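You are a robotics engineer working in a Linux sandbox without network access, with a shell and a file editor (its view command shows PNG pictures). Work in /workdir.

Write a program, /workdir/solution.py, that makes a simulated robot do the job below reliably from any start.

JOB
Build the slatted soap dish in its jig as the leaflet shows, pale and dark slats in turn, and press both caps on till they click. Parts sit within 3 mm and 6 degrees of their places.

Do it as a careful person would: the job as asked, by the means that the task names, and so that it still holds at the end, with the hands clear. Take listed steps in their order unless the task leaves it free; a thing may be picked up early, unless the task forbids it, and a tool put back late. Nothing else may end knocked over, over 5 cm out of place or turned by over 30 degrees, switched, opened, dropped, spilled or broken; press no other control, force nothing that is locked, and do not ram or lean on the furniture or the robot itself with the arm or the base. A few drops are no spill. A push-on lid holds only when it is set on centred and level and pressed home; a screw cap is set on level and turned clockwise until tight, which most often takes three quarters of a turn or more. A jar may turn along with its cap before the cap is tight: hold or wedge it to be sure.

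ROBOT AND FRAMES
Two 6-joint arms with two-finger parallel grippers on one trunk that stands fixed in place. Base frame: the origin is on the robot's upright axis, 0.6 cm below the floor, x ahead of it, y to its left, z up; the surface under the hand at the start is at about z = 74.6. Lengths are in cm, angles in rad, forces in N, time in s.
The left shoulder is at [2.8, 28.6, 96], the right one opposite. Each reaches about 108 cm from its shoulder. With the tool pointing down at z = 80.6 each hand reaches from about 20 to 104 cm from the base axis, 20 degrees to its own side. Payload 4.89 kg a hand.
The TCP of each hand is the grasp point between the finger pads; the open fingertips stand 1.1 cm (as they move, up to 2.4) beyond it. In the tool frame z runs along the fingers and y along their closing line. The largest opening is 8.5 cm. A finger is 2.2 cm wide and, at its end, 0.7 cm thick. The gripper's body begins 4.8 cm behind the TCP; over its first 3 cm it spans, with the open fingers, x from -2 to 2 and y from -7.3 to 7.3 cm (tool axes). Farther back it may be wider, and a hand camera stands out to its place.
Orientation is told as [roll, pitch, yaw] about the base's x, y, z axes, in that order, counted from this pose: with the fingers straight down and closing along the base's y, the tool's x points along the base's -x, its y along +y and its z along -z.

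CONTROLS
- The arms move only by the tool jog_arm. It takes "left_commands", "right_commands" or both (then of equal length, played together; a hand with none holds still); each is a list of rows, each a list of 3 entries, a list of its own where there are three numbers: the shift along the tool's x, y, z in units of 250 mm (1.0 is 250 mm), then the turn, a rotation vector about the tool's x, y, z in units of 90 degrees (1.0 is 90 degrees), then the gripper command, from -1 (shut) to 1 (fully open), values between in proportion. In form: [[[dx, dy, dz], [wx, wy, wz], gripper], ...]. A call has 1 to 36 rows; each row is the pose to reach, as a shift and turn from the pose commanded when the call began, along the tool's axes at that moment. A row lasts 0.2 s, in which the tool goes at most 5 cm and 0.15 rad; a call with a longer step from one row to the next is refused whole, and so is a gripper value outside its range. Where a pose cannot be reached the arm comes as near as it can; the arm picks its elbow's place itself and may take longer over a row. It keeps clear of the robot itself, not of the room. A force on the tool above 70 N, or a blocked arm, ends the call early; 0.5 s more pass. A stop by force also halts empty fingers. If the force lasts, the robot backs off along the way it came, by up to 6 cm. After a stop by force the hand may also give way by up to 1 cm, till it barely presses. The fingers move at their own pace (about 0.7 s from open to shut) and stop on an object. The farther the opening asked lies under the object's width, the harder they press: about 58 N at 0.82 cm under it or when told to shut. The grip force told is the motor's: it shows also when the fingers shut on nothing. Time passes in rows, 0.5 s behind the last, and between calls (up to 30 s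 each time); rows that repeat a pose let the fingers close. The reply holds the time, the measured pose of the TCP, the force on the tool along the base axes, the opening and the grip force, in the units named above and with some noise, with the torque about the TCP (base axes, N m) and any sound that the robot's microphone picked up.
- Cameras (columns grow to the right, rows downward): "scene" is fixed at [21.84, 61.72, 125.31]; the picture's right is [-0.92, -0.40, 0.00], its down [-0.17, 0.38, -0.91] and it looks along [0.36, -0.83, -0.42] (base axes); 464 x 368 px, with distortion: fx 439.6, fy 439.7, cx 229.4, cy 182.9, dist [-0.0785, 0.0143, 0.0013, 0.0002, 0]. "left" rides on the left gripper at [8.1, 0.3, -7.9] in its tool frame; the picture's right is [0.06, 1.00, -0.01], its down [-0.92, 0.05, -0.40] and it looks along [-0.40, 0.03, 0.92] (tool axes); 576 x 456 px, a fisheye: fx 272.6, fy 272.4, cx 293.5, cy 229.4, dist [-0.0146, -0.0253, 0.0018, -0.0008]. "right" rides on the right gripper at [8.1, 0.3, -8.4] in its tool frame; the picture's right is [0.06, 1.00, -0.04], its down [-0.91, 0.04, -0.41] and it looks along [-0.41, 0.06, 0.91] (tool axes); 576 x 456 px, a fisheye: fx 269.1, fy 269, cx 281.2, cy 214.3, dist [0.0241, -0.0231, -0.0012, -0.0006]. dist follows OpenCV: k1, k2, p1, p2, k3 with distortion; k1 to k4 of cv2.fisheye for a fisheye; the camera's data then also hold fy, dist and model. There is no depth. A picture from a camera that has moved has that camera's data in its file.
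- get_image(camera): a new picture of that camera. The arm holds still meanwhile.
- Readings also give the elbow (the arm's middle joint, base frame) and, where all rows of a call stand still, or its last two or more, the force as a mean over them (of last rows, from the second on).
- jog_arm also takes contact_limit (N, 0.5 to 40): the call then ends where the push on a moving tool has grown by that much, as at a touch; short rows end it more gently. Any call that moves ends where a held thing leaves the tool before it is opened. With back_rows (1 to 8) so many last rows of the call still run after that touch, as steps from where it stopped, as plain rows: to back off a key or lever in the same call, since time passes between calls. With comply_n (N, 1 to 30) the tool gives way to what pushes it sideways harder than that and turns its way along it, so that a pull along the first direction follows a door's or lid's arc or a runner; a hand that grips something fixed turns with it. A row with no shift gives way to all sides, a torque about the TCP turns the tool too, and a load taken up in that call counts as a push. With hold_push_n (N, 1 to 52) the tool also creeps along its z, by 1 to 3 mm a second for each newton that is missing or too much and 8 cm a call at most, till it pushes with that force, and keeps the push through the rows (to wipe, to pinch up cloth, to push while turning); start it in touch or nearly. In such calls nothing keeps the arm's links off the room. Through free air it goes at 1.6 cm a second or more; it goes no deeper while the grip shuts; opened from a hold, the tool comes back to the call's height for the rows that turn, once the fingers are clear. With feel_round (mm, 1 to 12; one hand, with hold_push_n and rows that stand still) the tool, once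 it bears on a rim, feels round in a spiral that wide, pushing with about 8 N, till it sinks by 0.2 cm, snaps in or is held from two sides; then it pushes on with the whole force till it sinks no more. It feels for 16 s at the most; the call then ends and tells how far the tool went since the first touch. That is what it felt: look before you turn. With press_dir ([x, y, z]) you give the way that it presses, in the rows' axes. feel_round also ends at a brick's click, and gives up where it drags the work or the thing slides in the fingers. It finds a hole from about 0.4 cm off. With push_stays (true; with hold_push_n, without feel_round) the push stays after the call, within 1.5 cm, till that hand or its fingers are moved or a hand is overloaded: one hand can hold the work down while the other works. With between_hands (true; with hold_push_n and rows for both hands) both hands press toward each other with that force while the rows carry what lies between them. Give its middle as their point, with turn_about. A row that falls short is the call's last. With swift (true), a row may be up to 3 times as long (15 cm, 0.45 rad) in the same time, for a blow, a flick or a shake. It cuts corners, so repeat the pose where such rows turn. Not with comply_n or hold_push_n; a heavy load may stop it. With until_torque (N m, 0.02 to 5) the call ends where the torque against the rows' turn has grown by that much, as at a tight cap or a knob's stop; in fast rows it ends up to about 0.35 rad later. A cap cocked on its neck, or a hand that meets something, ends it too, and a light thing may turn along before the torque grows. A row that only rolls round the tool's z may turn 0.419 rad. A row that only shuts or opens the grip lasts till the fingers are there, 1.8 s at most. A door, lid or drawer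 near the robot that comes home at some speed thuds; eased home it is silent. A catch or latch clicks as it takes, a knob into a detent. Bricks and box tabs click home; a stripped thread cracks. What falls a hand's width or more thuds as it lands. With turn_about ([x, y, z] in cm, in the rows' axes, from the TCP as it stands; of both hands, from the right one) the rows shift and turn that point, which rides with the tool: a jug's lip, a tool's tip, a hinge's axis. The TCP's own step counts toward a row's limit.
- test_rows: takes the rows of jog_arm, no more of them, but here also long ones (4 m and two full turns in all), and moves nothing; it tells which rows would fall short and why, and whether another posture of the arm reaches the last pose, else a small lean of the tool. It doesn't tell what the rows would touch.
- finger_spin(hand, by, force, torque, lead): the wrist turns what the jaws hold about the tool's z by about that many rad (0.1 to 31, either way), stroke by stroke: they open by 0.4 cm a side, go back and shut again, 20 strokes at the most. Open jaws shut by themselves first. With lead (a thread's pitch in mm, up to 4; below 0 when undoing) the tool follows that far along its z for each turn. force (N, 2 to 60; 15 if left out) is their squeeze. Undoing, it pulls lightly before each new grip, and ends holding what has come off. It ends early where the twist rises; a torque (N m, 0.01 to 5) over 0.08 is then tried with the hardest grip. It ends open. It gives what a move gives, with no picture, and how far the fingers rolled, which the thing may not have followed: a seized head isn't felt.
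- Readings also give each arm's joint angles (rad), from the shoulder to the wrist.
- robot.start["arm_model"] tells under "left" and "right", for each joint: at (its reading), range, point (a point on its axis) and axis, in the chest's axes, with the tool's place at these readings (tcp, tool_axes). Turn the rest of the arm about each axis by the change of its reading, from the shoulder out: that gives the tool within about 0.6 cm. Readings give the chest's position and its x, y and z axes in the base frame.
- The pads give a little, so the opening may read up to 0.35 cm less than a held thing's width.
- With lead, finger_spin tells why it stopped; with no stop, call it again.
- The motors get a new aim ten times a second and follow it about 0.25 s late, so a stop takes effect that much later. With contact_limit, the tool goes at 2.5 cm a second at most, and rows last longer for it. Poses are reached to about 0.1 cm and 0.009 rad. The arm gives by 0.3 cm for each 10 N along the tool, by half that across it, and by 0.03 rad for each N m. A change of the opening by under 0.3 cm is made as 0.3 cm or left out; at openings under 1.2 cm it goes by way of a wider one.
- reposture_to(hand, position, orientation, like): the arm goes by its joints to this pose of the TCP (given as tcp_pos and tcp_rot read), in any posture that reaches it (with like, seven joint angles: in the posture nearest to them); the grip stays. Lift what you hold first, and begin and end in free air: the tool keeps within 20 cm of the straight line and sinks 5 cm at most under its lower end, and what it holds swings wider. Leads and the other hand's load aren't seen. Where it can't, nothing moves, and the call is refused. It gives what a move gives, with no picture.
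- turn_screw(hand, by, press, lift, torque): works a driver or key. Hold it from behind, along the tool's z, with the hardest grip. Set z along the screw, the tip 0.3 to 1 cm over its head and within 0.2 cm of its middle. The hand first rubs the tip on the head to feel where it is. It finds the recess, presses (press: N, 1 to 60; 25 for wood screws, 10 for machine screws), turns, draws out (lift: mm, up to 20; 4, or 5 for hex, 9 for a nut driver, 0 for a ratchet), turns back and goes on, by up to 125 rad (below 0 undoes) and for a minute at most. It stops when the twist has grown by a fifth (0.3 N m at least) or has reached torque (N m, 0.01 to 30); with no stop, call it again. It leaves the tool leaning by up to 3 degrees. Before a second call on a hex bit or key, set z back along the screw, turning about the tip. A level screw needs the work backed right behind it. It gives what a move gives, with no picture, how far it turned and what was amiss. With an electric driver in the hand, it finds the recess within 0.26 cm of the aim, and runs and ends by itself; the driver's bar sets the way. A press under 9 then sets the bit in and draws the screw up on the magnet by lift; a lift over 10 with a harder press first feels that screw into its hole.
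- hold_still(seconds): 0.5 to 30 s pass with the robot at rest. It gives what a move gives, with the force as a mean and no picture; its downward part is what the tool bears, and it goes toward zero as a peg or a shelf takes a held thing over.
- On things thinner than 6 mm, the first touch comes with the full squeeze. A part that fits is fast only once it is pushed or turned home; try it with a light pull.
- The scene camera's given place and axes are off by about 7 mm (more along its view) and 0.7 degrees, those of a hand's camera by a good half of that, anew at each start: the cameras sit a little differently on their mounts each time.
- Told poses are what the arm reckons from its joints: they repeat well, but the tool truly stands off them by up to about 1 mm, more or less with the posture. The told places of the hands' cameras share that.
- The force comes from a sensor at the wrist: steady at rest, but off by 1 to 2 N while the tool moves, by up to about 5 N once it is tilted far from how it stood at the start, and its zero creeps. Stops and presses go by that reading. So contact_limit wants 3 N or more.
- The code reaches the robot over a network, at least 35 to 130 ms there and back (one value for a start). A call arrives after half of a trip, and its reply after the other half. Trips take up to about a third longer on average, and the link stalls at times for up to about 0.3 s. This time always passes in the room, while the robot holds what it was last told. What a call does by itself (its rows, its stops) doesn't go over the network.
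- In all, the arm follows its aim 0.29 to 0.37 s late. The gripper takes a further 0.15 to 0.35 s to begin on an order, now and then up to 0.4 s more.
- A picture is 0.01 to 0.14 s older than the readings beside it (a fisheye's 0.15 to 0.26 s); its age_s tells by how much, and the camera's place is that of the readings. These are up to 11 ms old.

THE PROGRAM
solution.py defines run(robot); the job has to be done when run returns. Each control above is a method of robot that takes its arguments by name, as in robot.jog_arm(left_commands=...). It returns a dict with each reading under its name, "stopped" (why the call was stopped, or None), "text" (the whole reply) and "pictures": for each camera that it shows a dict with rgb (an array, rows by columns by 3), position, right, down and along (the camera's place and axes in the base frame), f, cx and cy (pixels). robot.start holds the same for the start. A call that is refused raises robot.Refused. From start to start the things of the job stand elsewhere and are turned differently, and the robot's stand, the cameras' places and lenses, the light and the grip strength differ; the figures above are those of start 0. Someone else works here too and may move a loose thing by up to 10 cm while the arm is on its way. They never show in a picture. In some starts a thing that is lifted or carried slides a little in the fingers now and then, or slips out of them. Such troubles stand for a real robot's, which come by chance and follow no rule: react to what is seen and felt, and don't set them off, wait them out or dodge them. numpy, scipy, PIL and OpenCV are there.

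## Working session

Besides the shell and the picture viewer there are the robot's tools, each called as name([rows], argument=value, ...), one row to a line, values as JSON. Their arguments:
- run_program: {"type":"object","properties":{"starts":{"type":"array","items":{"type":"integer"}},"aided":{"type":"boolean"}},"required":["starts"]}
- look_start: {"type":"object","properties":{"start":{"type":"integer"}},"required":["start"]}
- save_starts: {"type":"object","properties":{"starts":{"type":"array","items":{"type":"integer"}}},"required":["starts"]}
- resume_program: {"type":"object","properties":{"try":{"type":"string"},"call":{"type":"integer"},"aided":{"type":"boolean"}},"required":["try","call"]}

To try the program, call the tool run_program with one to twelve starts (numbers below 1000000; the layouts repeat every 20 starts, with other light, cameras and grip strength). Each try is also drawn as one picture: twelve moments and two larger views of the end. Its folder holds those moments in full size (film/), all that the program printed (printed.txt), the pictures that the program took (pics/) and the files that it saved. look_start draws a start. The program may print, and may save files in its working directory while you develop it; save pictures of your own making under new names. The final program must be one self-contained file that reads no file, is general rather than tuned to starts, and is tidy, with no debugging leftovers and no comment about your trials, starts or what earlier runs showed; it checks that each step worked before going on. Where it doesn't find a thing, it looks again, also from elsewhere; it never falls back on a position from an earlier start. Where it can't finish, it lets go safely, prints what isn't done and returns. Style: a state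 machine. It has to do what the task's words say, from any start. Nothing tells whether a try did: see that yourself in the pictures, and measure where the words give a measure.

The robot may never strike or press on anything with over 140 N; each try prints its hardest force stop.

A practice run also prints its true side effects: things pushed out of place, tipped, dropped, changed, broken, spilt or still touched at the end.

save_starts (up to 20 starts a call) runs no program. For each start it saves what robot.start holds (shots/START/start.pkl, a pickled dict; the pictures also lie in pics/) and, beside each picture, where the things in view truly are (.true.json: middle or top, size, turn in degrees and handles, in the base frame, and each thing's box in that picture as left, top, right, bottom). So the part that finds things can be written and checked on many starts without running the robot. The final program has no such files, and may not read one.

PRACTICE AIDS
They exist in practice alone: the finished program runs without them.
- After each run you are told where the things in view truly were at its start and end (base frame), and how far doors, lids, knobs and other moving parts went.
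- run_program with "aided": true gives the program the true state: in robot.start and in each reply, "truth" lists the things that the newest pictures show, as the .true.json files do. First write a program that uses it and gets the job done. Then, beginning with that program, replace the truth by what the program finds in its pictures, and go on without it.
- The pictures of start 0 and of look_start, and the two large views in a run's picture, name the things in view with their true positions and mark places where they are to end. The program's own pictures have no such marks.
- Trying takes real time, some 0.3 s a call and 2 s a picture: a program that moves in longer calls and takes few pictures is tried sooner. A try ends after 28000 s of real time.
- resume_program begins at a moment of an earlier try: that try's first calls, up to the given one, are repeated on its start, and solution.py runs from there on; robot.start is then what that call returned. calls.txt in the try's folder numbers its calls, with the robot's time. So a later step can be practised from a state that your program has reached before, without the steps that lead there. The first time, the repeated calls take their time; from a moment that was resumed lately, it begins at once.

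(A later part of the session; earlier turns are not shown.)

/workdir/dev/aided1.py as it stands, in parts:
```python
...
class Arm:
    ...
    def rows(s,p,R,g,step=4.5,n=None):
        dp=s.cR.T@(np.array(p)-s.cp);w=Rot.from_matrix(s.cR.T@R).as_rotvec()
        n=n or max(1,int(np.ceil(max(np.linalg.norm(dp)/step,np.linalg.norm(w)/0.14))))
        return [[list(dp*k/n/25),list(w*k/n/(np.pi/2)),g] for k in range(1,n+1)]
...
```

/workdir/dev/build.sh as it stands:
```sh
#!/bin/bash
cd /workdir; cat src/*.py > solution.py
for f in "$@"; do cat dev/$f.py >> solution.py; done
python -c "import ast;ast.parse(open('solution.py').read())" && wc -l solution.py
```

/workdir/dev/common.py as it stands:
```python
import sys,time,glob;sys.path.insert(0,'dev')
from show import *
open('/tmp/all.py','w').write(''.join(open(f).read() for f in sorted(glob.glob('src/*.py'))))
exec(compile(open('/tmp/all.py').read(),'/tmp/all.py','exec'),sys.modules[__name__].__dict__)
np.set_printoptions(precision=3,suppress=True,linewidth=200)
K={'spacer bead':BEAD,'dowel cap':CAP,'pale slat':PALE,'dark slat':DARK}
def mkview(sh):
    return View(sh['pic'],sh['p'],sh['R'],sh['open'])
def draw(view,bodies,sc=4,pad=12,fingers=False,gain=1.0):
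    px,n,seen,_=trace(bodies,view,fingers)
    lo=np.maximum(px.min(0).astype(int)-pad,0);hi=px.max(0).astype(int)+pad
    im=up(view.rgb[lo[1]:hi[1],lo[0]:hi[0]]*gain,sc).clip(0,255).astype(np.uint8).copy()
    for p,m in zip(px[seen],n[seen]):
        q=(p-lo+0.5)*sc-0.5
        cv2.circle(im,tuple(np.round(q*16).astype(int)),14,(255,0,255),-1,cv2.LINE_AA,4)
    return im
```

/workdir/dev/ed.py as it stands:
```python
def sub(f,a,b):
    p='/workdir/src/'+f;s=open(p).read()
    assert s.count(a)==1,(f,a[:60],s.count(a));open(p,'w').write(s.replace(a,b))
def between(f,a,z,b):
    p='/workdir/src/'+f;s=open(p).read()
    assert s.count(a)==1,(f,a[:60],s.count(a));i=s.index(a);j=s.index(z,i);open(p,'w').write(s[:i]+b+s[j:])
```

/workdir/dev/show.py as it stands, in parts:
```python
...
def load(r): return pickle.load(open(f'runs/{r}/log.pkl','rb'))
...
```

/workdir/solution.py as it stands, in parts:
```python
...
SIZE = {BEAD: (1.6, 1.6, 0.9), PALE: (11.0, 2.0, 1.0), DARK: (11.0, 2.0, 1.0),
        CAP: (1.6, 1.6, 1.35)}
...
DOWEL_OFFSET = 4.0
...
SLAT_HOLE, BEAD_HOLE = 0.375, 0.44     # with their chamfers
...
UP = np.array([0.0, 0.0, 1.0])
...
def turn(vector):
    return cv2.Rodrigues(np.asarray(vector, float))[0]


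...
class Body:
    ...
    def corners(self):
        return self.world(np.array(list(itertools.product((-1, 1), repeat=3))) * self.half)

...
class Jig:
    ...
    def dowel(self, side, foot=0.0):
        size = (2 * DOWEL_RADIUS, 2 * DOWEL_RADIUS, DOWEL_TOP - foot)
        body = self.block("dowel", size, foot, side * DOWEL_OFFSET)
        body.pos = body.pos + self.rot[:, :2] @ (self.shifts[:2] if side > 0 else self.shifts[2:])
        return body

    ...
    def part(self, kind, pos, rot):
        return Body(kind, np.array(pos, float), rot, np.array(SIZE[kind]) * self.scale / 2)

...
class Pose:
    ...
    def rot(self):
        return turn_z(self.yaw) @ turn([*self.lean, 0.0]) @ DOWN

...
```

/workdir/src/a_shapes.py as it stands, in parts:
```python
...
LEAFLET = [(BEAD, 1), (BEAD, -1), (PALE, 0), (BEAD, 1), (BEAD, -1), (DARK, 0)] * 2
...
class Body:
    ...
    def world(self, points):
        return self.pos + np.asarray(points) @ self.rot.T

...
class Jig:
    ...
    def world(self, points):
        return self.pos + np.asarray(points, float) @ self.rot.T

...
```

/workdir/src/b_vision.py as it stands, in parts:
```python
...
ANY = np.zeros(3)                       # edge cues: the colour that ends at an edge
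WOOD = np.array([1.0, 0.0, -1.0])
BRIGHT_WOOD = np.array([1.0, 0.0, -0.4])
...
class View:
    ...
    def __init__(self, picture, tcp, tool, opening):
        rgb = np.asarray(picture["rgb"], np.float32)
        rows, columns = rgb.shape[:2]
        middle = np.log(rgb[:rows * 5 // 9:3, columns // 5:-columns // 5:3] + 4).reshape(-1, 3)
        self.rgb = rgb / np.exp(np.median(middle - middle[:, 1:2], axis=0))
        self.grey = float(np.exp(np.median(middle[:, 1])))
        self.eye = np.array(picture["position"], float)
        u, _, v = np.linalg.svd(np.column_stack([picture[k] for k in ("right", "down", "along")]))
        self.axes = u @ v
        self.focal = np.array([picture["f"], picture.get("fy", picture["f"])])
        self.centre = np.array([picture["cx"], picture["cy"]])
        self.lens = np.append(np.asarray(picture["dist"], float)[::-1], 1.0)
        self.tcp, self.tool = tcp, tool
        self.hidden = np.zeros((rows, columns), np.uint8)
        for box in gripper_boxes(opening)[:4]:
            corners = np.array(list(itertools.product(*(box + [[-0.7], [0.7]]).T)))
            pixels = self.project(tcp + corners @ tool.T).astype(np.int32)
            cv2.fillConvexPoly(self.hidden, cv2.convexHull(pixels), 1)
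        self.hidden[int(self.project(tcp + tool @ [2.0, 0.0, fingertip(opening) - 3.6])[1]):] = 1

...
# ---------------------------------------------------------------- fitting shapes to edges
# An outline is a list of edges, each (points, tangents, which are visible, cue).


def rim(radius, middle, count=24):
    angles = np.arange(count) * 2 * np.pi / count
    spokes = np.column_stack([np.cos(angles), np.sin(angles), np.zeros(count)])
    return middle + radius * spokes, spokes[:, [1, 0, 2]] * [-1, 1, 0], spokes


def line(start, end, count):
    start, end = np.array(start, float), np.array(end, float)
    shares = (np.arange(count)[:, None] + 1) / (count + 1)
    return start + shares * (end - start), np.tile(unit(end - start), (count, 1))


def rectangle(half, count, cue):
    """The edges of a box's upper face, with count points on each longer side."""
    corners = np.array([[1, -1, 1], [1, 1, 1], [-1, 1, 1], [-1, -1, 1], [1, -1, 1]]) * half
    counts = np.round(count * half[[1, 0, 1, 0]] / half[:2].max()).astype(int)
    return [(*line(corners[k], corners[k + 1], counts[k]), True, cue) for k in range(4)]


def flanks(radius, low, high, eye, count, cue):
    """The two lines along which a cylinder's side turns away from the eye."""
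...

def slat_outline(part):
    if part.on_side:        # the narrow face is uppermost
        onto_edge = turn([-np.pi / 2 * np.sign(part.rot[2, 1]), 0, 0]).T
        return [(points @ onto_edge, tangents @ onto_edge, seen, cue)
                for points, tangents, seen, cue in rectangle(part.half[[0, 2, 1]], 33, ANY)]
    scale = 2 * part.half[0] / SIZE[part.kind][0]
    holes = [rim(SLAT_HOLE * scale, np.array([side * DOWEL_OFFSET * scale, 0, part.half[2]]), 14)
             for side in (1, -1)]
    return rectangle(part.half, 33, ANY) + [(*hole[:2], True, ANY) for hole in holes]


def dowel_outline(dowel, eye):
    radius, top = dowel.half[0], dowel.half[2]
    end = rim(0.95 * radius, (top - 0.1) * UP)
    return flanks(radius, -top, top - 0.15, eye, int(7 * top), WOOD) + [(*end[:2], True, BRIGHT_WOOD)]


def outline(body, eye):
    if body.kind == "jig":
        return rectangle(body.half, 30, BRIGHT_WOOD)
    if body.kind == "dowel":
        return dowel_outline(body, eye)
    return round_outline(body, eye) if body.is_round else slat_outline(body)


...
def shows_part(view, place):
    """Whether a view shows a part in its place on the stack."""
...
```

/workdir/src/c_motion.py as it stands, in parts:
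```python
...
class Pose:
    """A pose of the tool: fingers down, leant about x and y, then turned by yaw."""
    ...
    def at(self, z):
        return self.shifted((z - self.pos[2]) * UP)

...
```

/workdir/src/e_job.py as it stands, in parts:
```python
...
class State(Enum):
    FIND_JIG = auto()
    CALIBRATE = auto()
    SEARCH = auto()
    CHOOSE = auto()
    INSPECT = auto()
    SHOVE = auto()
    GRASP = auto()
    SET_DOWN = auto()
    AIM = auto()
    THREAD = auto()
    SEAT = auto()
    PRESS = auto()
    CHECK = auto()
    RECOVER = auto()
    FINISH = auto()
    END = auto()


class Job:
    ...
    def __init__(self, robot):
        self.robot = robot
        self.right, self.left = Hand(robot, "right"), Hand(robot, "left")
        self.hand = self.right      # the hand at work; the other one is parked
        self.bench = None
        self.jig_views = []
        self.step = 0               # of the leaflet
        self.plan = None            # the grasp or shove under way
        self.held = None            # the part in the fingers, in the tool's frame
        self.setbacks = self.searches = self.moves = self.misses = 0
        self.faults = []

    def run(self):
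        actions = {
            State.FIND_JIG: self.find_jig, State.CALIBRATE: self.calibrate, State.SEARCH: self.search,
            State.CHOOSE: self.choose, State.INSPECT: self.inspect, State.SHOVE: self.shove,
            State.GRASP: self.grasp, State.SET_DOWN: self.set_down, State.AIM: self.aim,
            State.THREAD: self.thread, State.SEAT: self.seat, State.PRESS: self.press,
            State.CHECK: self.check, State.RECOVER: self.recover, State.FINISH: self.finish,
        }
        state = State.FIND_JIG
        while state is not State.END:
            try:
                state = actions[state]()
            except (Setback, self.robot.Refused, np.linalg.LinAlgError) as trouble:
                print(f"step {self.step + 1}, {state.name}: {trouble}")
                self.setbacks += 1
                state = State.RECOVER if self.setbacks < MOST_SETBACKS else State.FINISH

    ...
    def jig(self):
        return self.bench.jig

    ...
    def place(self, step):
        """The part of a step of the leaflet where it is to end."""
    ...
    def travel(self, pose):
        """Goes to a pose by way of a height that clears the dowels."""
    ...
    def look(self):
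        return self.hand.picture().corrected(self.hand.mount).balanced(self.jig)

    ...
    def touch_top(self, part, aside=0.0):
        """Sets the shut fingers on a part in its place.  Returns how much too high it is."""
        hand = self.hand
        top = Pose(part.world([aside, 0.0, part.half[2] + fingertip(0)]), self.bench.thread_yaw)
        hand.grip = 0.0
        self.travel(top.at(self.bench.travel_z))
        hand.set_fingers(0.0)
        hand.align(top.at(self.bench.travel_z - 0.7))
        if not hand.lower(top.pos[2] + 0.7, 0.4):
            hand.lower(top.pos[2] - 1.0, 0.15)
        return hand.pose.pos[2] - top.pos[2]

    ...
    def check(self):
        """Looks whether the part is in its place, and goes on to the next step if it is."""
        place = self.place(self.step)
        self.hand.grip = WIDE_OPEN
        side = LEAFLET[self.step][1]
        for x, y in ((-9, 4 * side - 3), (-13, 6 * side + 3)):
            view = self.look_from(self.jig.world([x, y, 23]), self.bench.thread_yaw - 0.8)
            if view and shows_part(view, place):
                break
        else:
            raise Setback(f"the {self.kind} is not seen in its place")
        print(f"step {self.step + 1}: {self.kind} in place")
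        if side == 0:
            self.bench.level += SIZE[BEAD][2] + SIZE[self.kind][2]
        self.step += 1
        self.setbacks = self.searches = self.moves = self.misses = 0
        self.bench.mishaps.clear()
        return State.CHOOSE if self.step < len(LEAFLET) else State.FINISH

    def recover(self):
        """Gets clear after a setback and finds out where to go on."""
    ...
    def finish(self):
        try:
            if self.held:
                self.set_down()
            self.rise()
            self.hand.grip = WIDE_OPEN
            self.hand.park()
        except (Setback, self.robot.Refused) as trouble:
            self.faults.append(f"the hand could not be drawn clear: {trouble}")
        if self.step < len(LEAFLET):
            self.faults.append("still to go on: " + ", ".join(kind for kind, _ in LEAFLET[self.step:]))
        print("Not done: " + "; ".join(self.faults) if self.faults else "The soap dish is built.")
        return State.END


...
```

run_program(starts=[209,211,219,204,214,200,201,202,205,213])

```text
start 209: the program ran to its end; ended at 852 s after 517 calls; force stops 0; side effects: none; picture: runs/015_start209/film.png
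truly, at the start (base frame, cm): spacer bead middle [60.8, -31.1, 74.4], turned 140.0 degrees; spacer bead middle [85.9, 14.7, 74.4], turned 105.0 degrees; pale slat middle [89.1, -31.7, 74.5], turned -81.0 degrees; spacer bead middle [80.4, -13.0, 74.4], turned 175.0 degrees; spacer bead middle [85.4, -15.5, 74.4], turned 28.0 degrees; dark slat middle [85.0, -5.2, 74.5], turned -176.0 degrees; spacer bead middle [62.4, 21.9, 74.4], turned -69.0 degrees; spacer bead middle [60.9, -1.8, 74.4], turned -81.0 degrees; pale slat middle [86.7, -24.1, 74.5], turned -169.0 degrees; spacer bead middle [71.8, 22.4, 74.4], turned -54.0 degrees; spacer bead middle [64.6, 10.5, 74.4], turned 98.0 degrees; dark slat middle [64.4, -19.5, 74.5], turned -44.0 degrees; dowel cap middle [88.9, -10.2, 74.6], turned -77.0 degrees; dowel cap middle [84.0, 5.6, 74.6], turned 55.0 degrees; dowelled slat middle [75.1, -13.6, 79.3], turned -86.0 degrees; soap dish work board middle [75.1, -13.6, 74.2], turned -86.0 degrees
truly, at the end (base frame, cm): spacer bead middle [75.5, -17.5, 77.9], turned 145.0 degrees; spacer bead middle [75.5, -17.5, 81.6], turned 112.0 degrees; pale slat middle [75.2, -13.6, 76.9], turned -86.0 degrees; spacer bead middle [75.5, -17.5, 76.0], turned 179.0 degrees; spacer bead middle [74.9, -9.7, 76.0], turned 17.0 degrees; dark slat middle [75.2, -13.6, 78.8], turned 94.0 degrees; spacer bead middle [75.5, -17.5, 79.7], turned -65.0 degrees; spacer bead middle [74.9, -9.7, 77.9], turned -76.0 degrees; pale slat middle [75.2, -13.6, 80.6], turned -86.0 degrees; spacer bead middle [74.9, -9.7, 81.6], turned -52.0 degrees; spacer bead middle [74.9, -9.6, 79.7], turned 103.0 degrees; dark slat middle [75.2, -13.6, 82.5], turned -86.0 degrees; dowel cap middle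 [74.9, -9.6, 83.8], turned -72.0 degrees; dowel cap middle [75.5, -17.5, 83.8], turned 60.0 degrees
step 1, GRASP: the bead is no longer where it was
step 1: bead in place
step 2: bead in place
step 3: pale slat in place
step 4: bead in place
step 5: bead in place
step 6: dark slat in place
step 7: bead in place
step 8: bead in place
step 9: pale slat in place
step 10: bead in place
step 11: bead in place
step 12: dark slat in place
step 13: cap in place
step 14: cap in place
The soap dish is built.

start 211: the program ran to its end; ended at 788 s after 471 calls; force stops 0; side effects: none; picture: runs/015_start211/film.png
truly, at the start (base frame, cm): spacer bead middle [52.1, 27.8, 74.8], turned -3.0 degrees; spacer bead middle [50.6, 10.9, 74.8], turned 159.0 degrees; pale slat middle [75.3, -33.4, 74.8], turned 40.0 degrees; spacer bead middle [63.4, 14.3, 74.8], turned -88.0 degrees; spacer bead middle [77.0, 23.5, 74.8], turned -29.0 degrees; dark slat middle [51.4, -7.7, 74.8], turned -176.0 degrees; spacer bead middle [59.8, 2.2, 74.8], turned 90.0 degrees; spacer bead middle [69.5, 19.8, 74.8], turned 78.0 degrees; pale slat middle [62.3, -22.7, 74.8], turned 57.0 degrees; spacer bead middle [59.1, 28.2, 74.8], turned 26.0 degrees; spacer bead middle [78.9, -3.4, 74.8], turned 174.0 degrees; dark slat middle [79.3, -24.9, 74.8], turned 2.0 degrees; dowel cap middle [60.8, 31.1, 75.0], turned -160.0 degrees; dowel cap middle [55.0, 9.1, 75.0], turned 117.0 degrees; dowelled slat middle [66.9, -5.4, 79.3], turned -84.0 degrees; soap dish work board middle [66.9, -5.4, 74.5], turned -84.0 degrees
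truly, at the end (base frame, cm): spacer bead middle [66.5, -1.7, 81.5], turned 2.0 degrees; spacer bead middle [67.4, -9.0, 78.0], turned 162.0 degrees; pale slat middle [66.9, -5.4, 80.6], turned 96.0 degrees; spacer bead middle [66.6, -1.7, 78.0], turned -82.0 degrees; spacer bead middle [67.4, -9.0, 81.5], turned -21.0 degrees; dark slat middle [67.0, -5.4, 82.4], turned 96.0 degrees; spacer bead middle [66.5, -1.7, 76.2], turned 96.0 degrees; spacer bead middle [66.6, -1.7, 79.7], turned 83.0 degrees; pale slat middle [67.0, -5.4, 77.1], turned 96.0 degrees; spacer bead middle [67.3, -9.0, 79.7], turned 31.0 degrees; spacer bead middle [67.3, -9.0, 76.2], turned 176.0 degrees; dark slat middle [67.0, -5.3, 78.9], turned 96.0 degrees; dowel cap middle [67.3, -9.0, 83.6], turned -154.0 degrees; dowel cap middle [66.5, -1.6, 83.6], turned 123.0 degrees
step 1: bead in place
step 2: bead in place
step 3: pale slat in place
step 4: bead in place
step 5: bead in place
step 6: dark slat in place
step 7: bead in place
step 8: bead in place
step 9: pale slat in place
step 10: bead in place
step 11: bead in place
step 12: dark slat in place
step 13: cap in place
step 14: cap in place
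The soap dish is built.

start 219: the program ran to its end; ended at 804 s after 492 calls; force stops 0; side effects: none; picture: runs/015_start219/film.png
truly, at the start (base frame, cm): spacer bead middle [83.4, 0.0, 74.3], turned -56.0 degrees; spacer bead middle [63.5, -10.4, 74.3], turned 73.0 degrees; pale slat middle [61.6, -33.1, 74.4], turned 101.0 degrees; spacer bead middle [76.3, 16.0, 74.3], turned -97.0 degrees; spacer bead middle [65.6, -2.4, 74.3], turned 155.0 degrees; dark slat middle [63.0, -17.4, 74.4], turned -37.0 degrees; spacer bead middle [84.3, -6.0, 74.3], turned 71.0 degrees; spacer bead middle [74.7, -20.1, 74.3], turned 131.0 degrees; pale slat middle [58.5, -6.0, 74.4], turned -55.0 degrees; spacer bead middle [83.9, -16.6, 74.3], turned -26.0 degrees; spacer bead middle [80.3, 5.7, 74.3], turned -178.0 degrees; dark slat middle [85.3, -24.2, 74.4], turned -176.0 degrees; dowel cap middle [87.1, 3.1, 74.6], turned 177.0 degrees; dowel cap middle [62.6, 27.3, 74.6], turned -58.0 degrees; dowelled slat middle [74.9, -9.8, 79.0], turned -87.0 degrees; soap dish work board middle [74.9, -9.8, 74.1], turned -87.0 degrees
truly, at the end (base frame, cm): spacer bead middle [75.2, -13.6, 77.7], turned -54.0 degrees; spacer bead middle [74.8, -5.9, 79.5], turned 71.0 degrees; pale slat middle [74.9, -9.7, 80.4], turned 92.0 degrees; spacer bead middle [75.2, -13.5, 81.3], turned -96.0 degrees; spacer bead middle [74.8, -5.8, 77.7], turned 162.0 degrees; dark slat middle [74.9, -9.7, 78.6], turned -88.0 degrees; spacer bead middle [74.8, -5.8, 75.9], turned 126.0 degrees; pale slat middle [74.9, -9.7, 76.8], turned -88.0 degrees; spacer bead middle [75.2, -13.5, 75.9], turned -22.0 degrees; spacer bead middle [75.1, -13.5, 79.5],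 turned -175.0 degrees; dark slat middle [74.9, -9.7, 82.2], turned -88.0 degrees; dowel cap middle [75.1, -13.5, 83.5], turned 164.0 degrees; dowel cap middle [74.8, -5.9, 83.5], turned -55.0 degrees
step 1: bead in place
step 2: bead in place
step 3: pale slat in place
step 4: bead in place
step 5, GRASP: the bead is no longer where it was
step 5: bead in place
step 6: dark slat in place
step 7: bead in place
step 8: bead in place
step 9: pale slat in place
step 10: bead in place
step 11: bead in place
step 12: dark slat in place
step 13: cap in place
step 14: cap in place
The soap dish is built.

start 204: the program ran to its end; ended at 835 s after 453 calls; force stops 0; side effects: none; picture: runs/015_start204/film.png
truly, at the start (base frame, cm): spacer bead middle [84.5, -22.6, 74.5], turned -57.0 degrees; spacer bead middle [66.7, 10.1, 74.5], turned -32.0 degrees; pale slat middle [83.7, -59.8, 74.5], turned -96.0 degrees; spacer bead middle [61.4, -0.5, 74.5], turned -72.0 degrees; spacer bead middle [76.2, -40.6, 74.5], turned -21.0 degrees; dark slat middle [86.2, -42.5, 74.5], turned 72.0 degrees; spacer bead middle [71.5, -25.4, 74.5], turned 153.0 degrees; spacer bead middle [64.7, -27.3, 74.5], turned -61.0 degrees; pale slat middle [61.4, -45.0, 74.5], turned 115.0 degrees; spacer bead middle [61.1, -32.1, 74.5], turned -90.0 degrees; spacer bead middle [87.6, -12.0, 74.5], turned -34.0 degrees; dark slat middle [84.5, -29.1, 74.5], turned -30.0 degrees; dowel cap middle [64.7, -34.5, 74.7], turned -85.0 degrees; dowel cap middle [65.0, -7.5, 74.7], turned 13.0 degrees
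truly, at the end (base frame, cm): spacer bead middle [75.3, -24.9, 81.4], turned -34.0 degrees; pale slat middle [75.2, -28.7, 76.9], turned -92.0 degrees; spacer bead middle [75.0, -32.5, 79.6], turned -73.0 degrees; spacer bead middle [75.3, -24.9, 76.0], turned -26.0 degrees; dark slat middle [75.2, -28.7, 82.3], turned 88.0 degrees; spacer bead middle [75.0, -32.4, 81.4], turned -117.0 degrees; spacer bead middle [75.3, -24.9, 77.8], turned -64.0 degrees; pale slat middle [75.1, -28.7, 80.5], turned 87.0 degrees; spacer bead middle [75.0, -32.4, 77.8], turned -92.0 degrees; spacer bead middle [75.3, -24.9, 79.6], turned -35.0 degrees; dark slat middle [75.2, -28.7, 78.7], turned -92.0 degrees; dowel cap middle [75.3, -24.8, 83.5], turned -86.0 degrees; dowel cap middle [75.0, -32.5, 83.5], turned 11.0 degrees
step 1: bead in place
step 2: bead in place
step 3: pale slat in place
step 4: bead in place
step 5: bead in place
step 6: dark slat in place
step 7: bead in place
step 8: bead in place
step 9, AIM: stopped in row 5 (right hand): the held thing left the tool; the commanded pose is now the measured one
step 9: pale slat in place
step 10: bead in place
step 11: bead in place
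step 12: dark slat in place
step 13: cap in place
step 14: cap in place
The soap dish is built.

start 214: the program ran to its end; ended at 775 s after 468 calls; force stops 0; side effects: none; picture: runs/015_start214/film.png
truly, at the start (base frame, cm): spacer bead middle [69.9, -13.0, 74.4], turned -52.0 degrees; spacer bead middle [66.8, -2.0, 74.4], turned -22.0 degrees; pale slat middle [52.9, -42.8, 74.4], turned -76.0 degrees; spacer bead middle [61.6, -6.7, 74.4], turned 19.0 degrees; spacer bead middle [54.8, 10.9, 74.4], turned -66.0 degrees; dark slat middle [57.0, -19.2, 74.4], turned -147.0 degrees; spacer bead middle [63.1, 6.5, 74.4], turned -120.0 degrees; spacer bead middle [52.2, 0.4, 74.4], turned -84.0 degrees; pale slat middle [78.5, -26.5, 74.4], turned -48.0 degrees; spacer bead middle [78.5, -14.7, 74.4], turned 109.0 degrees; spacer bead middle [56.0, -26.2, 74.4], turned 74.0 degrees; dark slat middle [71.9, -56.3, 74.4], turned 88.0 degrees; dowel cap middle [53.9, -2.6, 74.6], turned -12.0 degrees; dowel cap middle [77.4, -11.8, 74.6], turned -88.0 degrees; dowelled slat middle [66.9, -24.1, 78.9], turned -89.0 degrees; soap dish work board middle [66.9, -24.1, 74.1], turned -89.0 degrees
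truly, at the end (base frame, cm): spacer bead middle [66.9, -20.4, 75.8], turned -58.0 degrees; spacer bead middle [67.0, -27.8, 77.6], turned -22.0 degrees; pale slat middle [67.0, -24.1, 80.2], turned -89.0 degrees; spacer bead middle [66.9, -20.4, 79.3], turned 18.0 degrees; spacer bead middle [67.0, -27.8, 81.1], turned -67.0 degrees; dark slat middle [67.0, -24.1, 78.5], turned -89.0 degrees; spacer bead middle [66.9, -20.4, 81.1], turned -119.0 degrees; spacer bead middle [67.0, -27.9, 79.3], turned -83.0 degrees; pale slat middle [67.0, -24.2, 76.7], turned -89.0 degrees; spacer bead middle [67.0, -27.9, 75.8], turned 65.0 degrees; dark slat middle [66.9, -24.1, 82.0], turned 90.0 degrees; dowel cap middle [67.0, -27.8, 83.3], turned -12.0 degrees
step 1: bead in place
step 2, GRASP: the bead is not in the fingers
step 2: bead in place
step 3: pale slat in place
step 4: bead in place
step 5, AIM: stopped in row 5 (right hand): the held thing left the tool; the commanded pose is now the measured one
step 5: bead in place
step 6: dark slat in place
step 7: bead in place
step 8: bead in place
step 9: pale slat in place
step 10: bead in place
step 11: bead in place
step 12: dark slat in place
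step 13: cap in place
step 14: cap in place
The soap dish is built.

start 200: the program ran to its end; ended at 760 s after 453 calls; force stops 0; side effects: none; picture: runs/015_start200/film.png
truly, at the start (base frame, cm): spacer bead middle [47.6, 0.4, 75.1], turned -53.0 degrees; spacer bead middle [60.5, 17.1, 75.9], turned -104.0 degrees; pale slat middle [59.6, -34.4, 76.0], turned -34.0 degrees; spacer bead middle [61.6, -18.0, 75.9], turned -75.0 degrees; spacer bead middle [77.6, -7.3, 75.9], turned -110.0 degrees; dark slat middle [46.1, -45.7, 75.9], turned 136.0 degrees; spacer bead middle [59.0, -8.8, 75.9], turned 85.0 degrees; spacer bead middle [78.1, -10.5, 75.9], turned -15.0 degrees; pale slat middle [70.9, -32.7, 76.0], turned 58.0 degrees; spacer bead middle [74.1, 4.1, 75.9], turned -46.0 degrees; spacer bead middle [54.3, 4.9, 75.9], turned -153.0 degrees; dark slat middle [75.3, -49.3, 76.0], turned 90.0 degrees; dowel cap middle [66.8, 17.4, 76.2], turned -88.0 degrees; dowel cap middle [79.3, -18.7, 76.2], turned -25.0 degrees; dowelled slat middle [65.2, -20.9, 80.7], turned -94.0 degrees; soap dish work board middle [65.2, -20.9, 75.7], turned -94.0 degrees
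truly, at the end (base frame, cm): spacer bead middle [65.0, -24.8, 81.2], turned -132.0 degrees; spacer bead middle [65.5, -17.0, 83.0], turned -113.0 degrees; pale slat middle [65.2, -20.9, 82.1], turned -94.0 degrees; spacer bead middle [65.0, -24.8, 83.0], turned 18.0 degrees; spacer bead middle [65.5, -17.0, 79.3], turned -119.0 degrees; dark slat middle [65.3, -20.9, 83.9], turned 87.0 degrees; spacer bead middle [65.5, -17.0, 77.5], turned 74.0 degrees; spacer bead middle [65.0, -24.8, 77.5], turned -32.0 degrees; pale slat middle [65.3, -20.9, 78.4], turned 87.0 degrees; spacer bead middle [65.0, -24.8, 79.3], turned -58.0 degrees; spacer bead middle [65.5, -17.0, 81.2], turned -163.0 degrees; dark slat middle [65.2, -20.9, 80.3], turned 86.0 degrees; dowel cap middle [65.0, -24.8, 85.3], turned -92.0 degrees; dowel cap middle [65.5, -17.0, 85.3], turned -28.0 degrees
step 1: bead in place
step 2: bead in place
step 3: pale slat in place
step 4: bead in place
step 5: bead in place
step 6: dark slat in place
step 7: bead in place
step 8: bead in place
step 9, GRASP: the pale slat is no longer where it was
step 9: pale slat in place
step 10: bead in place
step 11: bead in place
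step 12: dark slat in place
step 13: cap in place
step 14: cap in place
The soap dish is built.

start 201: the program ran to its end; ended at 847 s after 484 calls; force stops 0; side effects: none; picture: runs/015_start201/film.png
truly, at the start (base frame, cm): spacer bead middle [79.6, 19.2, 74.4], turned 8.0 degrees; spacer bead middle [67.3, 9.1, 74.4], turned 90.0 degrees; pale slat middle [67.5, -19.7, 74.4], turned 118.0 degrees; spacer bead middle [94.6, -5.0, 74.4], turned -76.0 degrees; spacer bead middle [82.5, 17.2, 74.4], turned 13.0 degrees; dark slat middle [68.0, -47.4, 74.4], turned 89.0 degrees; spacer bead middle [84.6, -14.5, 74.4], turned -109.0 degrees; spacer bead middle [81.5, 3.9, 74.4], turned -146.0 degrees; pale slat middle [90.2, -44.3, 74.4], turned -158.0 degrees; spacer bead middle [71.0, -0.7, 74.4], turned -86.0 degrees; spacer bead middle [73.8, -8.8, 74.4], turned -23.0 degrees; dark slat middle [85.4, -10.3, 74.4], turned -54.0 degrees; dowel cap middle [89.6, -21.4, 74.6], turned -155.0 degrees; dowel cap middle [83.4, 1.8, 74.6], turned 31.0 degrees; dowelled slat middle [80.2, -16.7, 78.9], turned -90.0 degrees; soap dish work board middle [80.2, -16.7, 74.2], turned -90.0 degrees
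truly, at the end (base frame, cm): spacer bead middle [80.3, -20.5, 81.1], turned 10.0 degrees; spacer bead middle [80.4, -20.4, 77.6], turned 91.0 degrees; pale slat middle [80.4, -16.7, 76.7], turned 90.0 degrees; spacer bead middle [80.3, -13.0, 81.1], turned 15.0 degrees; dark slat middle [80.3, -16.7, 78.5], turned 90.0 degrees; spacer bead middle [80.3, -13.0, 79.4], turned -21.0 degrees; spacer bead middle [80.3, -13.0, 77.6], turned -156.0 degrees; pale slat middle [80.3, -16.7, 80.2], turned -90.0 degrees; spacer bead middle [80.3, -20.4, 75.9], turned -84.0 degrees; spacer bead middle [80.3, -13.0, 75.9], turned -22.0 degrees; dark slat middle [80.3, -16.7, 82.0], turned -89.0 degrees; dowel cap middle [80.3, -13.0, 83.3], turned -154.0 degrees; dowel cap middle [80.3, -20.4, 83.4], turned 31.0 degrees
step 1: bead in place
step 2: bead in place
step 3: pale slat in place
step 4: bead in place
step 5: bead in place
step 6: dark slat in place
step 7: bead in place
step 8: bead in place
step 9: pale slat in place
step 10: bead in place
step 11: bead in place
step 12: dark slat in place
step 13: cap in place
step 14: cap in place
The soap dish is built.

start 202: the program ran to its end; ended at 893 s after 520 calls; force stops 0; side effects: none; picture: runs/015_start202/film.png
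truly, at the start (base frame, cm): spacer bead middle [89.1, 4.3, 74.6], turned 13.0 degrees; spacer bead middle [92.3, -28.1, 74.6], turned 132.0 degrees; pale slat middle [66.5, -47.1, 74.7], turned -101.0 degrees; spacer bead middle [74.2, -2.9, 74.6], turned 48.0 degrees; spacer bead middle [70.9, -32.0, 74.6], turned -126.0 degrees; dark slat middle [88.2, -44.6, 74.7], turned -3.0 degrees; spacer bead middle [76.5, -13.1, 74.6], turned -8.0 degrees; spacer bead middle [63.6, -23.8, 73.7], turned 107.0 degrees; pale slat middle [75.7, -59.7, 74.7], turned -110.0 degrees; spacer bead middle [91.2, -37.7, 74.6], turned 172.0 degrees; spacer bead middle [74.4, 5.0, 74.6], turned 141.0 degrees; dark slat middle [89.4, -52.2, 74.7], turned -46.0 degrees; dowel cap middle [88.3, -25.4, 74.8], turned 76.0 degrees; dowel cap middle [98.1, -34.4, 74.8], turned -131.0 degrees; dowelled slat middle [82.2, -29.1, 79.5], turned -94.0 degrees; soap dish work board middle [82.2, -29.1, 74.4], turned -94.0 degrees
truly, at the end (base frame, cm): spacer bead middle [82.0, -33.0, 76.2], turned 124.0 degrees; pale slat middle [82.2, -29.0, 77.1], turned -95.0 degrees; spacer bead middle [82.6, -25.0, 79.9], turned 45.0 degrees; spacer bead middle [82.5, -25.0, 78.1], turned -130.0 degrees; dark slat middle [82.2, -29.0, 79.0], turned 86.0 degrees; spacer bead middle [82.0, -33.0, 78.1], turned -13.0 degrees; spacer bead middle [81.9, -33.0, 79.9], turned -160.0 degrees; pale slat middle [82.2, -29.0, 80.9], turned -94.0 degrees; spacer bead middle [82.6, -25.1, 76.2], turned 155.0 degrees; spacer bead middle [82.6, -25.1, 81.8], turned 20.0 degrees; dark slat middle [82.2, -29.1, 82.8], turned -95.0 degrees; dowel cap middle [82.5, -25.0, 84.1], turned 74.0 degrees; dowel cap middle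 [81.9, -33.0, 84.1], turned -135.0 degrees
step 1: bead in place
step 2: bead in place
step 3: pale slat in place
step 4: bead in place
step 5: bead in place
step 6: dark slat in place
step 7: bead in place
step 8: bead in place
step 9: pale slat in place
step 10, THREAD: stopped in row 4 (right hand): the held thing left the tool; the commanded pose is now the measured one
step 10, CHECK: the bead is not seen in its place
step 10: bead in place
step 11: bead in place
step 12: dark slat in place
step 13, AIM: stopped in row 6 (right hand): the held thing left the tool; the commanded pose is now the measured one
step 13: cap in place
step 14: cap in place
The soap dish is built.

start 205: the program ran to its end; ended at 843 s after 492 calls; force stops 0; side effects: none; picture: runs/015_start205/film.png
truly, at the start (base frame, cm): spacer bead middle [70.2, 1.0, 75.0], turned -31.0 degrees; spacer bead middle [93.0, -30.5, 75.0], turned 97.0 degrees; pale slat middle [88.0, -56.8, 75.0], turned 33.0 degrees; spacer bead middle [83.3, 10.8, 75.0], turned -47.0 degrees; spacer bead middle [86.9, -29.8, 75.0], turned 166.0 degrees; dark slat middle [77.1, -41.1, 75.0], turned -137.0 degrees; spacer bead middle [72.3, 8.2, 75.0], turned -82.0 degrees; spacer bead middle [83.8, 5.8, 75.0], turned 86.0 degrees; pale slat middle [69.3, -37.3, 75.0], turned 117.0 degrees; spacer bead middle [91.8, -0.2, 75.0], turned -162.0 degrees; spacer bead middle [87.8, -15.9, 75.0], turned 61.0 degrees; dark slat middle [69.5, -22.4, 75.0], turned 134.0 degrees; dowel cap middle [76.6, 10.5, 75.2], turned 163.0 degrees; dowel cap middle [94.2, -16.8, 75.2], turned -138.0 degrees; dowelled slat middle [82.3, -28.6, 79.8], turned -96.0 degrees; soap dish work board middle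 [82.3, -28.6, 74.8], turned -96.0 degrees
truly, at the end (base frame, cm): spacer bead middle [82.0, -32.5, 78.4], turned -36.0 degrees; spacer bead middle [82.8, -24.6, 78.4], turned 91.0 degrees; pale slat middle [82.4, -28.6, 81.2], turned 84.0 degrees; spacer bead middle [82.8, -24.6, 82.2], turned -54.0 degrees; spacer bead middle [82.8, -24.6, 76.6], turned 107.0 degrees; dark slat middle [82.4, -28.6, 79.4], turned -96.0 degrees; spacer bead middle [82.8, -24.6, 80.3], turned -88.0 degrees; spacer bead middle [82.0, -32.5, 80.3], turned 79.0 degrees; pale slat middle [82.4, -28.5, 77.5], turned 84.0 degrees; spacer bead middle [82.0, -32.5, 82.2], turned -166.0 degrees; spacer bead middle [82.0, -32.5, 76.6], turned 61.0 degrees; dark slat middle [82.4, -28.6, 83.1], turned 84.0 degrees; dowel cap middle [82.8, -24.6, 84.5], turned 157.0 degrees; dowel cap middle [82.0, -32.5, 84.5], turned -145.0 degrees
step 1: bead in place
step 2: bead in place
step 3: pale slat in place
step 4: bead in place
step 5: bead in place
step 6: dark slat in place
step 7: bead in place
step 8: bead in place
step 9: pale slat in place
step 10: bead in place
step 11: bead in place
step 12: dark slat in place
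step 13: cap in place
step 14: cap in place
The soap dish is built.

start 213: the program crashed; ended at 13 s after 9 calls; force stops 0; side effects: none; picture: runs/015_start213/film.png
truly, at the start (base frame, cm): spacer bead middle [54.1, -37.4, 76.1], turned 151.0 degrees; spacer bead middle [73.6, -18.5, 76.1], turned -32.0 degrees; pale slat middle [64.6, -53.6, 76.1], turned 1.0 degrees; spacer bead middle [57.9, -38.3, 76.1], turned 61.0 degrees; spacer bead middle [55.6, -4.0, 76.1], turned 98.0 degrees; dark slat middle [48.9, -55.3, 76.1], turned -88.0 degrees; spacer bead middle [54.2, 12.8, 76.1], turned 70.0 degrees; spacer bead middle [59.0, -20.2, 76.1], turned -103.0 degrees; pale slat middle [50.1, -37.2, 76.1], turned -101.0 degrees; spacer bead middle [50.5, -9.7, 76.1], turned 42.0 degrees; spacer bead middle [65.0, -6.4, 76.1], turned 128.0 degrees; dark slat middle [66.8, -35.0, 76.1], turned 39.0 degrees; dowel cap middle [57.6, 2.1, 76.3], turned -56.0 degrees; dowel cap middle [69.0, -28.2, 76.3], turned 119.0 degrees; dowelled slat middle [65.3, -25.0, 80.8], turned -92.0 degrees; soap dish work board middle [65.3, -25.0, 75.8], turned -92.0 degrees
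truly, at the end (base frame, cm): spacer bead middle [54.1, -37.4, 76.1], turned 151.0 degrees; spacer bead middle [73.6, -18.5, 76.1], turned -32.0 degrees; pale slat middle [64.6, -53.6, 76.1], turned 1.0 degrees; spacer bead middle [57.9, -38.3, 76.1], turned 61.0 degrees; spacer bead middle [55.6, -4.0, 76.1], turned 98.0 degrees; dark slat middle [48.9, -55.3, 76.1], turned -88.0 degrees; spacer bead middle [54.2, 12.8, 76.1], turned 70.0 degrees; spacer bead middle [59.0, -20.2, 76.1], turned -103.0 degrees; pale slat middle [50.1, -37.2, 76.1], turned -101.0 degrees; spacer bead middle [50.5, -9.7, 76.1], turned 42.0 degrees; spacer bead middle [65.0, -6.4, 76.1], turned 128.0 degrees; dark slat middle [66.8, -35.0, 76.1], turned 39.0 degrees; dowel cap middle [57.6, 2.1, 76.3], turned -56.0 degrees; dowel cap middle [69.0, -28.2, 76.3], turned 119.0 degrees; dowelled slat middle [65.3, -25.0, 80.8], turned -92.0 degrees; soap dish work board middle [65.3, -25.0, 75.8], turned -92.0 degrees
Traceback (most recent call last):
  File "solution.py", line 1754, in run
    Job(robot).run()
    ~~~~~~~~~~~~~~^^
  File "solution.py", line 1375, in run
    state = actions[state]()
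  File "solution.py", line 1499, in find_jig
    fits = [fit_jig(views, guess) for guess in guesses if guess]
            ~~~~~~~^^^^^^^^^^^^^^
  File "solution.py", line 458, in fit_jig
    x, support = fit_edges(views, model, [0.4] * 3 + [0.007] * 3 + list(freedom),
                 ~~~~~~~~~^^^^^^^^^^^^^^^^^^^^^^^^^^^^^^^^^^^^^^^^^^^^^^^^^^^^^^^
  File "solution.py", line 428, in fit_edges
    moved = [model(x + step, view)[0] - pixels for step in 1e-3 * np.diag(spread)]
             ~~~~~~~~~~~~~~~~~~~~~~~~~^~~~~~~~
ValueError: operands could not be broadcast together with shapes (188,2) (184,2)
```

```bash
cd /workdir; cat > /tmp/e.py <<'E'
import sys;sys.path.insert(0,'dev')
from ed import *
sub('b_vision.py','''# An outline is a list of edges, each (points, tangents, which are visible, cue).
''','''# An outline is a list of edges, each (points, tangents, which are visible, cue).
# The number of its points depends neither on the body's pose nor on its scale.
''')
sub('b_vision.py','''def rectangle(half, count, cue):
    """The edges of a box's upper face, with count points on each longer side."""
''','''def rectangle(half, counts, cue):
    """The edges of a box's upper face, with so many points on each side along y and along x."""
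''')
sub('b_vision.py','''    counts = np.round(count * half[[1, 0, 1, 0]] / half[:2].max()).astype(int)
    return [(*line(corners[k], corners[k + 1], counts[k]), True, cue) for k in range(4)]
''','''    return [(*line(corners[k], corners[k + 1], counts[k % 2]), True, cue) for k in range(4)]
''')
between('b_vision.py','def slat_outline(part):','def outline(body, eye):','''def slat_outline(part):
    scale = 2 * part.half[0] / SIZE[part.kind][0]
    middles = [np.array([side * DOWEL_OFFSET * scale, 0, part.half[2]]) for side in (1, -1)]
    holes = [(*rim(SLAT_HOLE * scale, middle, 14)[:2], not part.on_side, ANY) for middle in middles]
    if not part.on_side:
        return rectangle(part.half, (6, 33), ANY) + holes
    onto_edge = turn([-np.pi / 2 * np.sign(part.rot[2, 1]), 0, 0]).T        # a narrow face is uppermost
    return [(points @ onto_edge, tangents @ onto_edge, seen, cue)
            for points, tangents, seen, cue in rectangle(part.half[[0, 2, 1]], (3, 36), ANY)] + holes


def dowel_outline(dowel, eye):
    radius, top = dowel.half[0], dowel.half[2]
    sides = flanks(radius, -top, top - 0.15, eye, round(2 * top / radius), WOOD)
    return sides + [(*rim(0.95 * radius, (top - 0.1) * UP)[:2], True, BRIGHT_WOOD)]


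''')
sub('b_vision.py','rectangle(body.half, 30, BRIGHT_WOOD)','rectangle(body.half, (30, 12), BRIGHT_WOOD)')
sub('e_job.py','''            except (Setback, self.robot.Refused, np.linalg.LinAlgError) as trouble:
''','''            except Exception as trouble:    # a setback, a refused call or a fit that broke down
''')
sub('e_job.py','''        except (Setback, self.robot.Refused) as trouble:
            self.faults''','''        except Exception as trouble:
            self.faults''')
sub('e_job.py','''        self.robot = robot
        self.right, self.left''','''        self.right, self.left''')
E
python /tmp/e.py; dev/build.sh; grep -n "self.robot" solution.py; python - <<'E'
import numpy as np
for s in (0.93,1.0):
  print([(int(7*(10.1-f)/2*s), round(2*(10.1-f)/2/0.3,2)) for f in (6,7.5,8.4,9.4)])
E
cat > dev/ends.py <<'E'
import sys,glob,json,re,numpy as np,cv2
# ends.py out RUN:x,y,z ...   crops of the last check pictures and the last scene picture
out=sys.argv[1];rows=[]
for a in sys.argv[2:]:
    r,p=a.split(':');p=np.array(list(map(float,p.split(','))))
    fs=sorted(glob.glob(f'runs/{r}/pics/*_right.png'),key=lambda f:int(f.split('/')[-1].split('_')[0]))
    f=fs[-1];c=json.load(open(f[:-4]+'.json'))
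    q=(p-c['position'])@np.column_stack([c['right'],c['down'],c['along']])
    rad=np.hypot(*q[:2]);u=q[:2]/rad*np.arctan2(rad,q[2])*c['f']+[c['cx'],c['cy']]
    im=cv2.getRectSubPix(cv2.imread(f),(240,240),tuple(map(float,u)))
    im=cv2.resize(im,(400,400),interpolation=cv2.INTER_CUBIC)
    cv2.putText(im,r+' '+f.split('/')[-1],(2,14),0,0.5,(0,0,255));rows.append(im)
n=5 if len(rows)>8 and len(rows)<11 else 4
while len(rows)%n: rows.append(np.zeros_like(rows[0]))
cv2.imwrite(out,np.vstack([np.hstack(rows[i:i+n]) for i in range(0,len(rows),n)]))
E
python dev/ends.py v/ends15.png 015_start209:75.2,-13.6,80 015_start211:67,-5.4,80 015_start219:74.9,-9.7,80 015_start204:75.2,-28.7,80 015_start214:67,-24.1,80 015_start200:65.2,-20.9,81 015_start201:80.3,-16.7,80 015_start202:82.2,-29,80 015_start205:82.4,-28.6,80; ls runs/015_start214/pics | tail -3; tail -3 runs/015_start214/calls.txt
```

```text
1753 solution.py
879:        self.robot, self.name = robot, name
925:        reply = self.robot.jog_arm(**{f"{self.name}_commands": rows}, **options)
969:        picture = self.robot.get_image(camera=self.name)["pictures"][self.name]
[(13, 13.67), (8, 8.67), (5, 5.67), (2, 2.33)]
[(14, 13.67), (9, 8.67), (5, 5.67), (2, 2.33)]
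496_right.png
518_right.json
518_right.png
466 771.9 s jog_arm
467 772.0 s get_image
468 775.0 s jog_arm
```

View /workdir/v/ends15.png

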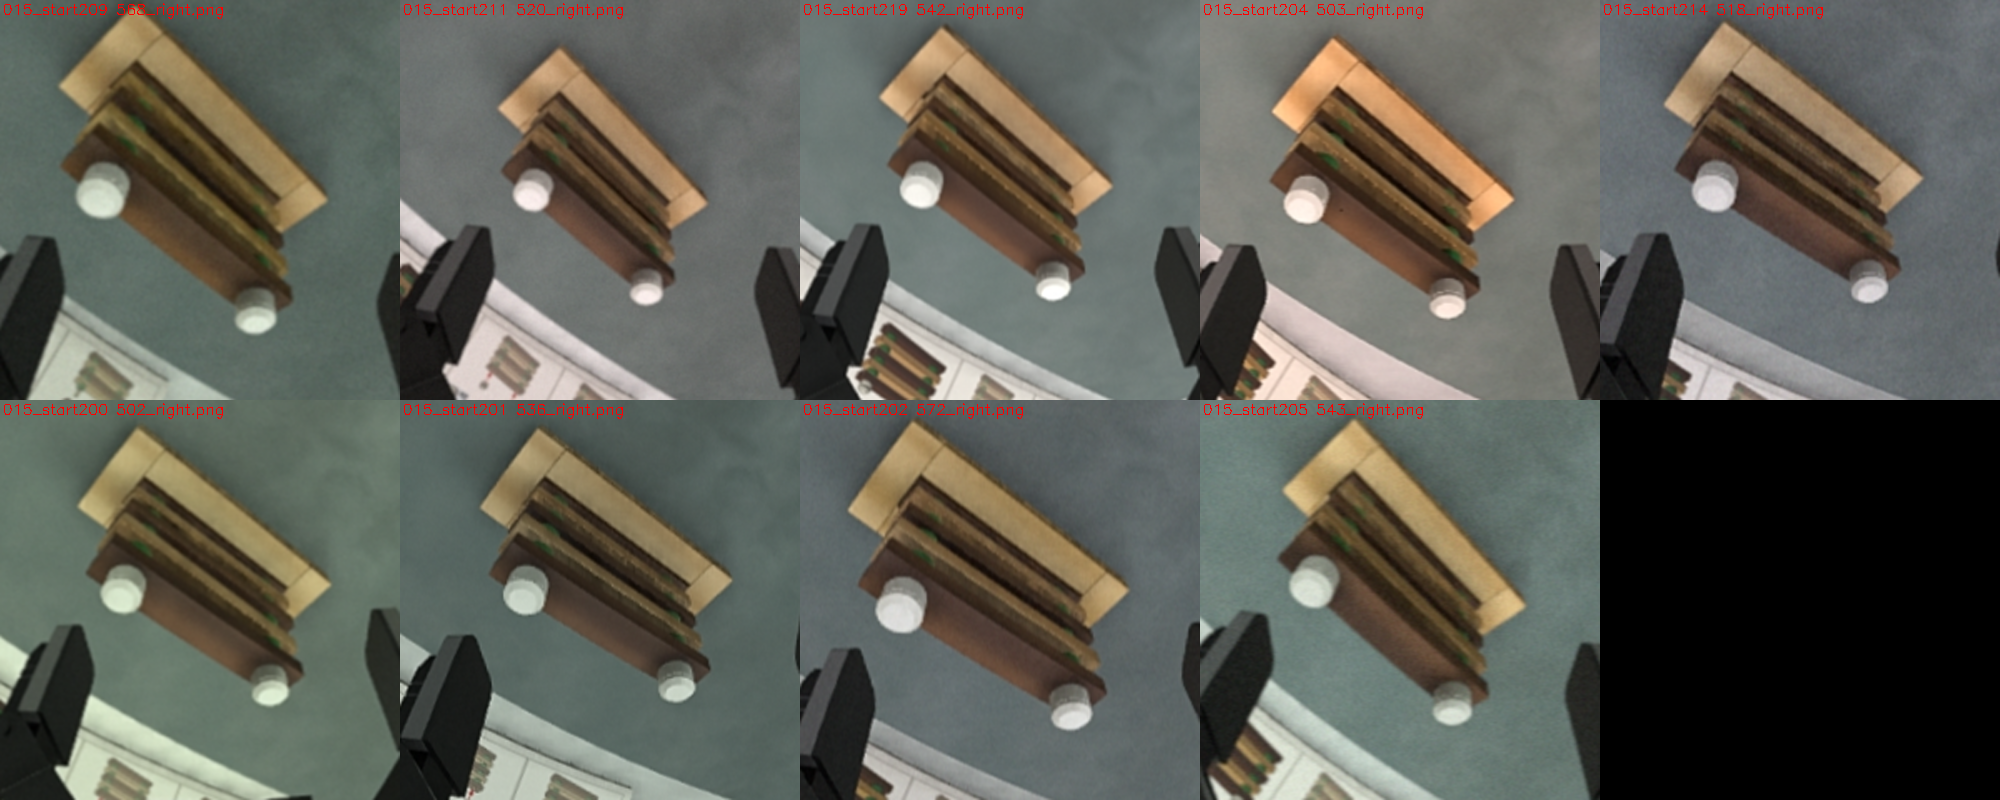

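```bash
cd /workdir; cat > /tmp/e.py <<'E'
import sys;sys.path.insert(0,'dev')
from ed import *
sub('e_job.py','''    RECOVER = auto()
''','''    REVIEW = auto()
    RECOVER = auto()
''')
sub('e_job.py','''            State.CHECK: self.check, State.RECOVER: self.recover, State.FINISH: self.finish,
''','''            State.CHECK: self.check, State.REVIEW: self.review, State.RECOVER: self.recover,
            State.FINISH: self.finish,
''')
sub('e_job.py','''        return State.CHOOSE if self.step < len(LEAFLET) else State.FINISH

''','''        return State.CHOOSE if self.step < len(LEAFLET) else State.REVIEW

    def review(self):
        """Looks at the finished dish from the side, where all its beads and both caps show."""
        self.travel(Pose(self.jig.world([-10, 0, 0]), self.jig.yaw, (0, -0.9)).at(self.bench.travel_z))
        view = self.look()
        for step, (kind, side) in enumerate(LEAFLET):
            if side and not shows_part(view, self.place(step)):
                self.faults.append(f"the {kind} of step {step + 1} is no longer seen in its place")
        return State.FINISH

''')
sub('e_job.py','''        hand = self.hand
        if self.right.mount is None:
''','''        hand = self.hand
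        if self.step == len(LEAFLET):
            return State.FINISH
        if self.right.mount is None:
''')
E
python /tmp/e.py; dev/build.sh; python -c "import solution"; cat dev/t21.py | head -30
```

```text
1766 solution.py
from replay import *
import common
def test(run,show=False):
    j,S=pickle.load(open(f'/tmp/set_{run}.pkl','rb'));E=[];L=[];t0=time.time()
    for i,W,t,lv in S:
        k=K[t['name']];c=np.array(t['centre'])
        if k not in KINDS: continue
        f=[p for v in W for p in spot_parts(v,j,lv,c) if p.is_round==(k in(BEAD,CAP)) and apart(p.pos,c)<1.5]
        if not f: L.append(f'{run} {i} {k} not spotted {j.local(c).round(1)} {t["tilt"]}');continue
        M=[];old=common.match
        def mm(plan,part):
            r=old(plan,part);M.append((r[0],round(np.degrees(part.tilt)),round(np.degrees(bearing(part.rot[:,2])))));return r
        common.match=mm;p=measure_part(W,f[-1],j,lv);common.match=old
        if p is None: L.append(f'{run} {i} {k} not measured {j.local(c).round(1)} {t["tilt"]}');continue
        e=p.pos-c;tl=np.degrees(p.tilt);tt=t['tilt'] if k==CAP else min(t['tilt'],180-t['tilt']);E.append(e)
        if abs(tl-tt)>5 or tt>5 or np.abs(e).max()>.22:
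            Z=sorted([(a[0]+b[0],*a[1:]) for a,b in zip(M[::2],M[1::2])])[::-1]
            alt=[z for z in Z if z[1]!=Z[0][1] or z[1]==90 and abs(np.sin(np.radians(z[2]-Z[0][2])/(2 if k==CAP else 1)))>.4]
            L.append(f"{run} {i} {k}{'' if p.kind==k else '->'+p.kind} {j.local(c).round(1)} {e.round(2)} tilt {tl:.0f}/{t['tilt']} "+(f"hd {Z[0][2]} yaw {t['yaw']} alt {alt[0][0]/Z[0][0]:.3f} {alt[0][1:]}" if Z else ''))
    L.append(f'{run} n {len(E)} mean {np.mean(E,0).round(2)} sd {np.std(E,0).round(2)} {(time.time()-t0)/max(len(E),1):.2f}s')
    return L
KINDS=(BEAD,CAP) if sys.argv[1]=='r' else SLATS if sys.argv[1]=='s' else tuple(SIZE)
from multiprocessing import Pool
with Pool(2) as P:
    for L in P.map(test,sys.argv[2:]): print('\n'.join(L))
```

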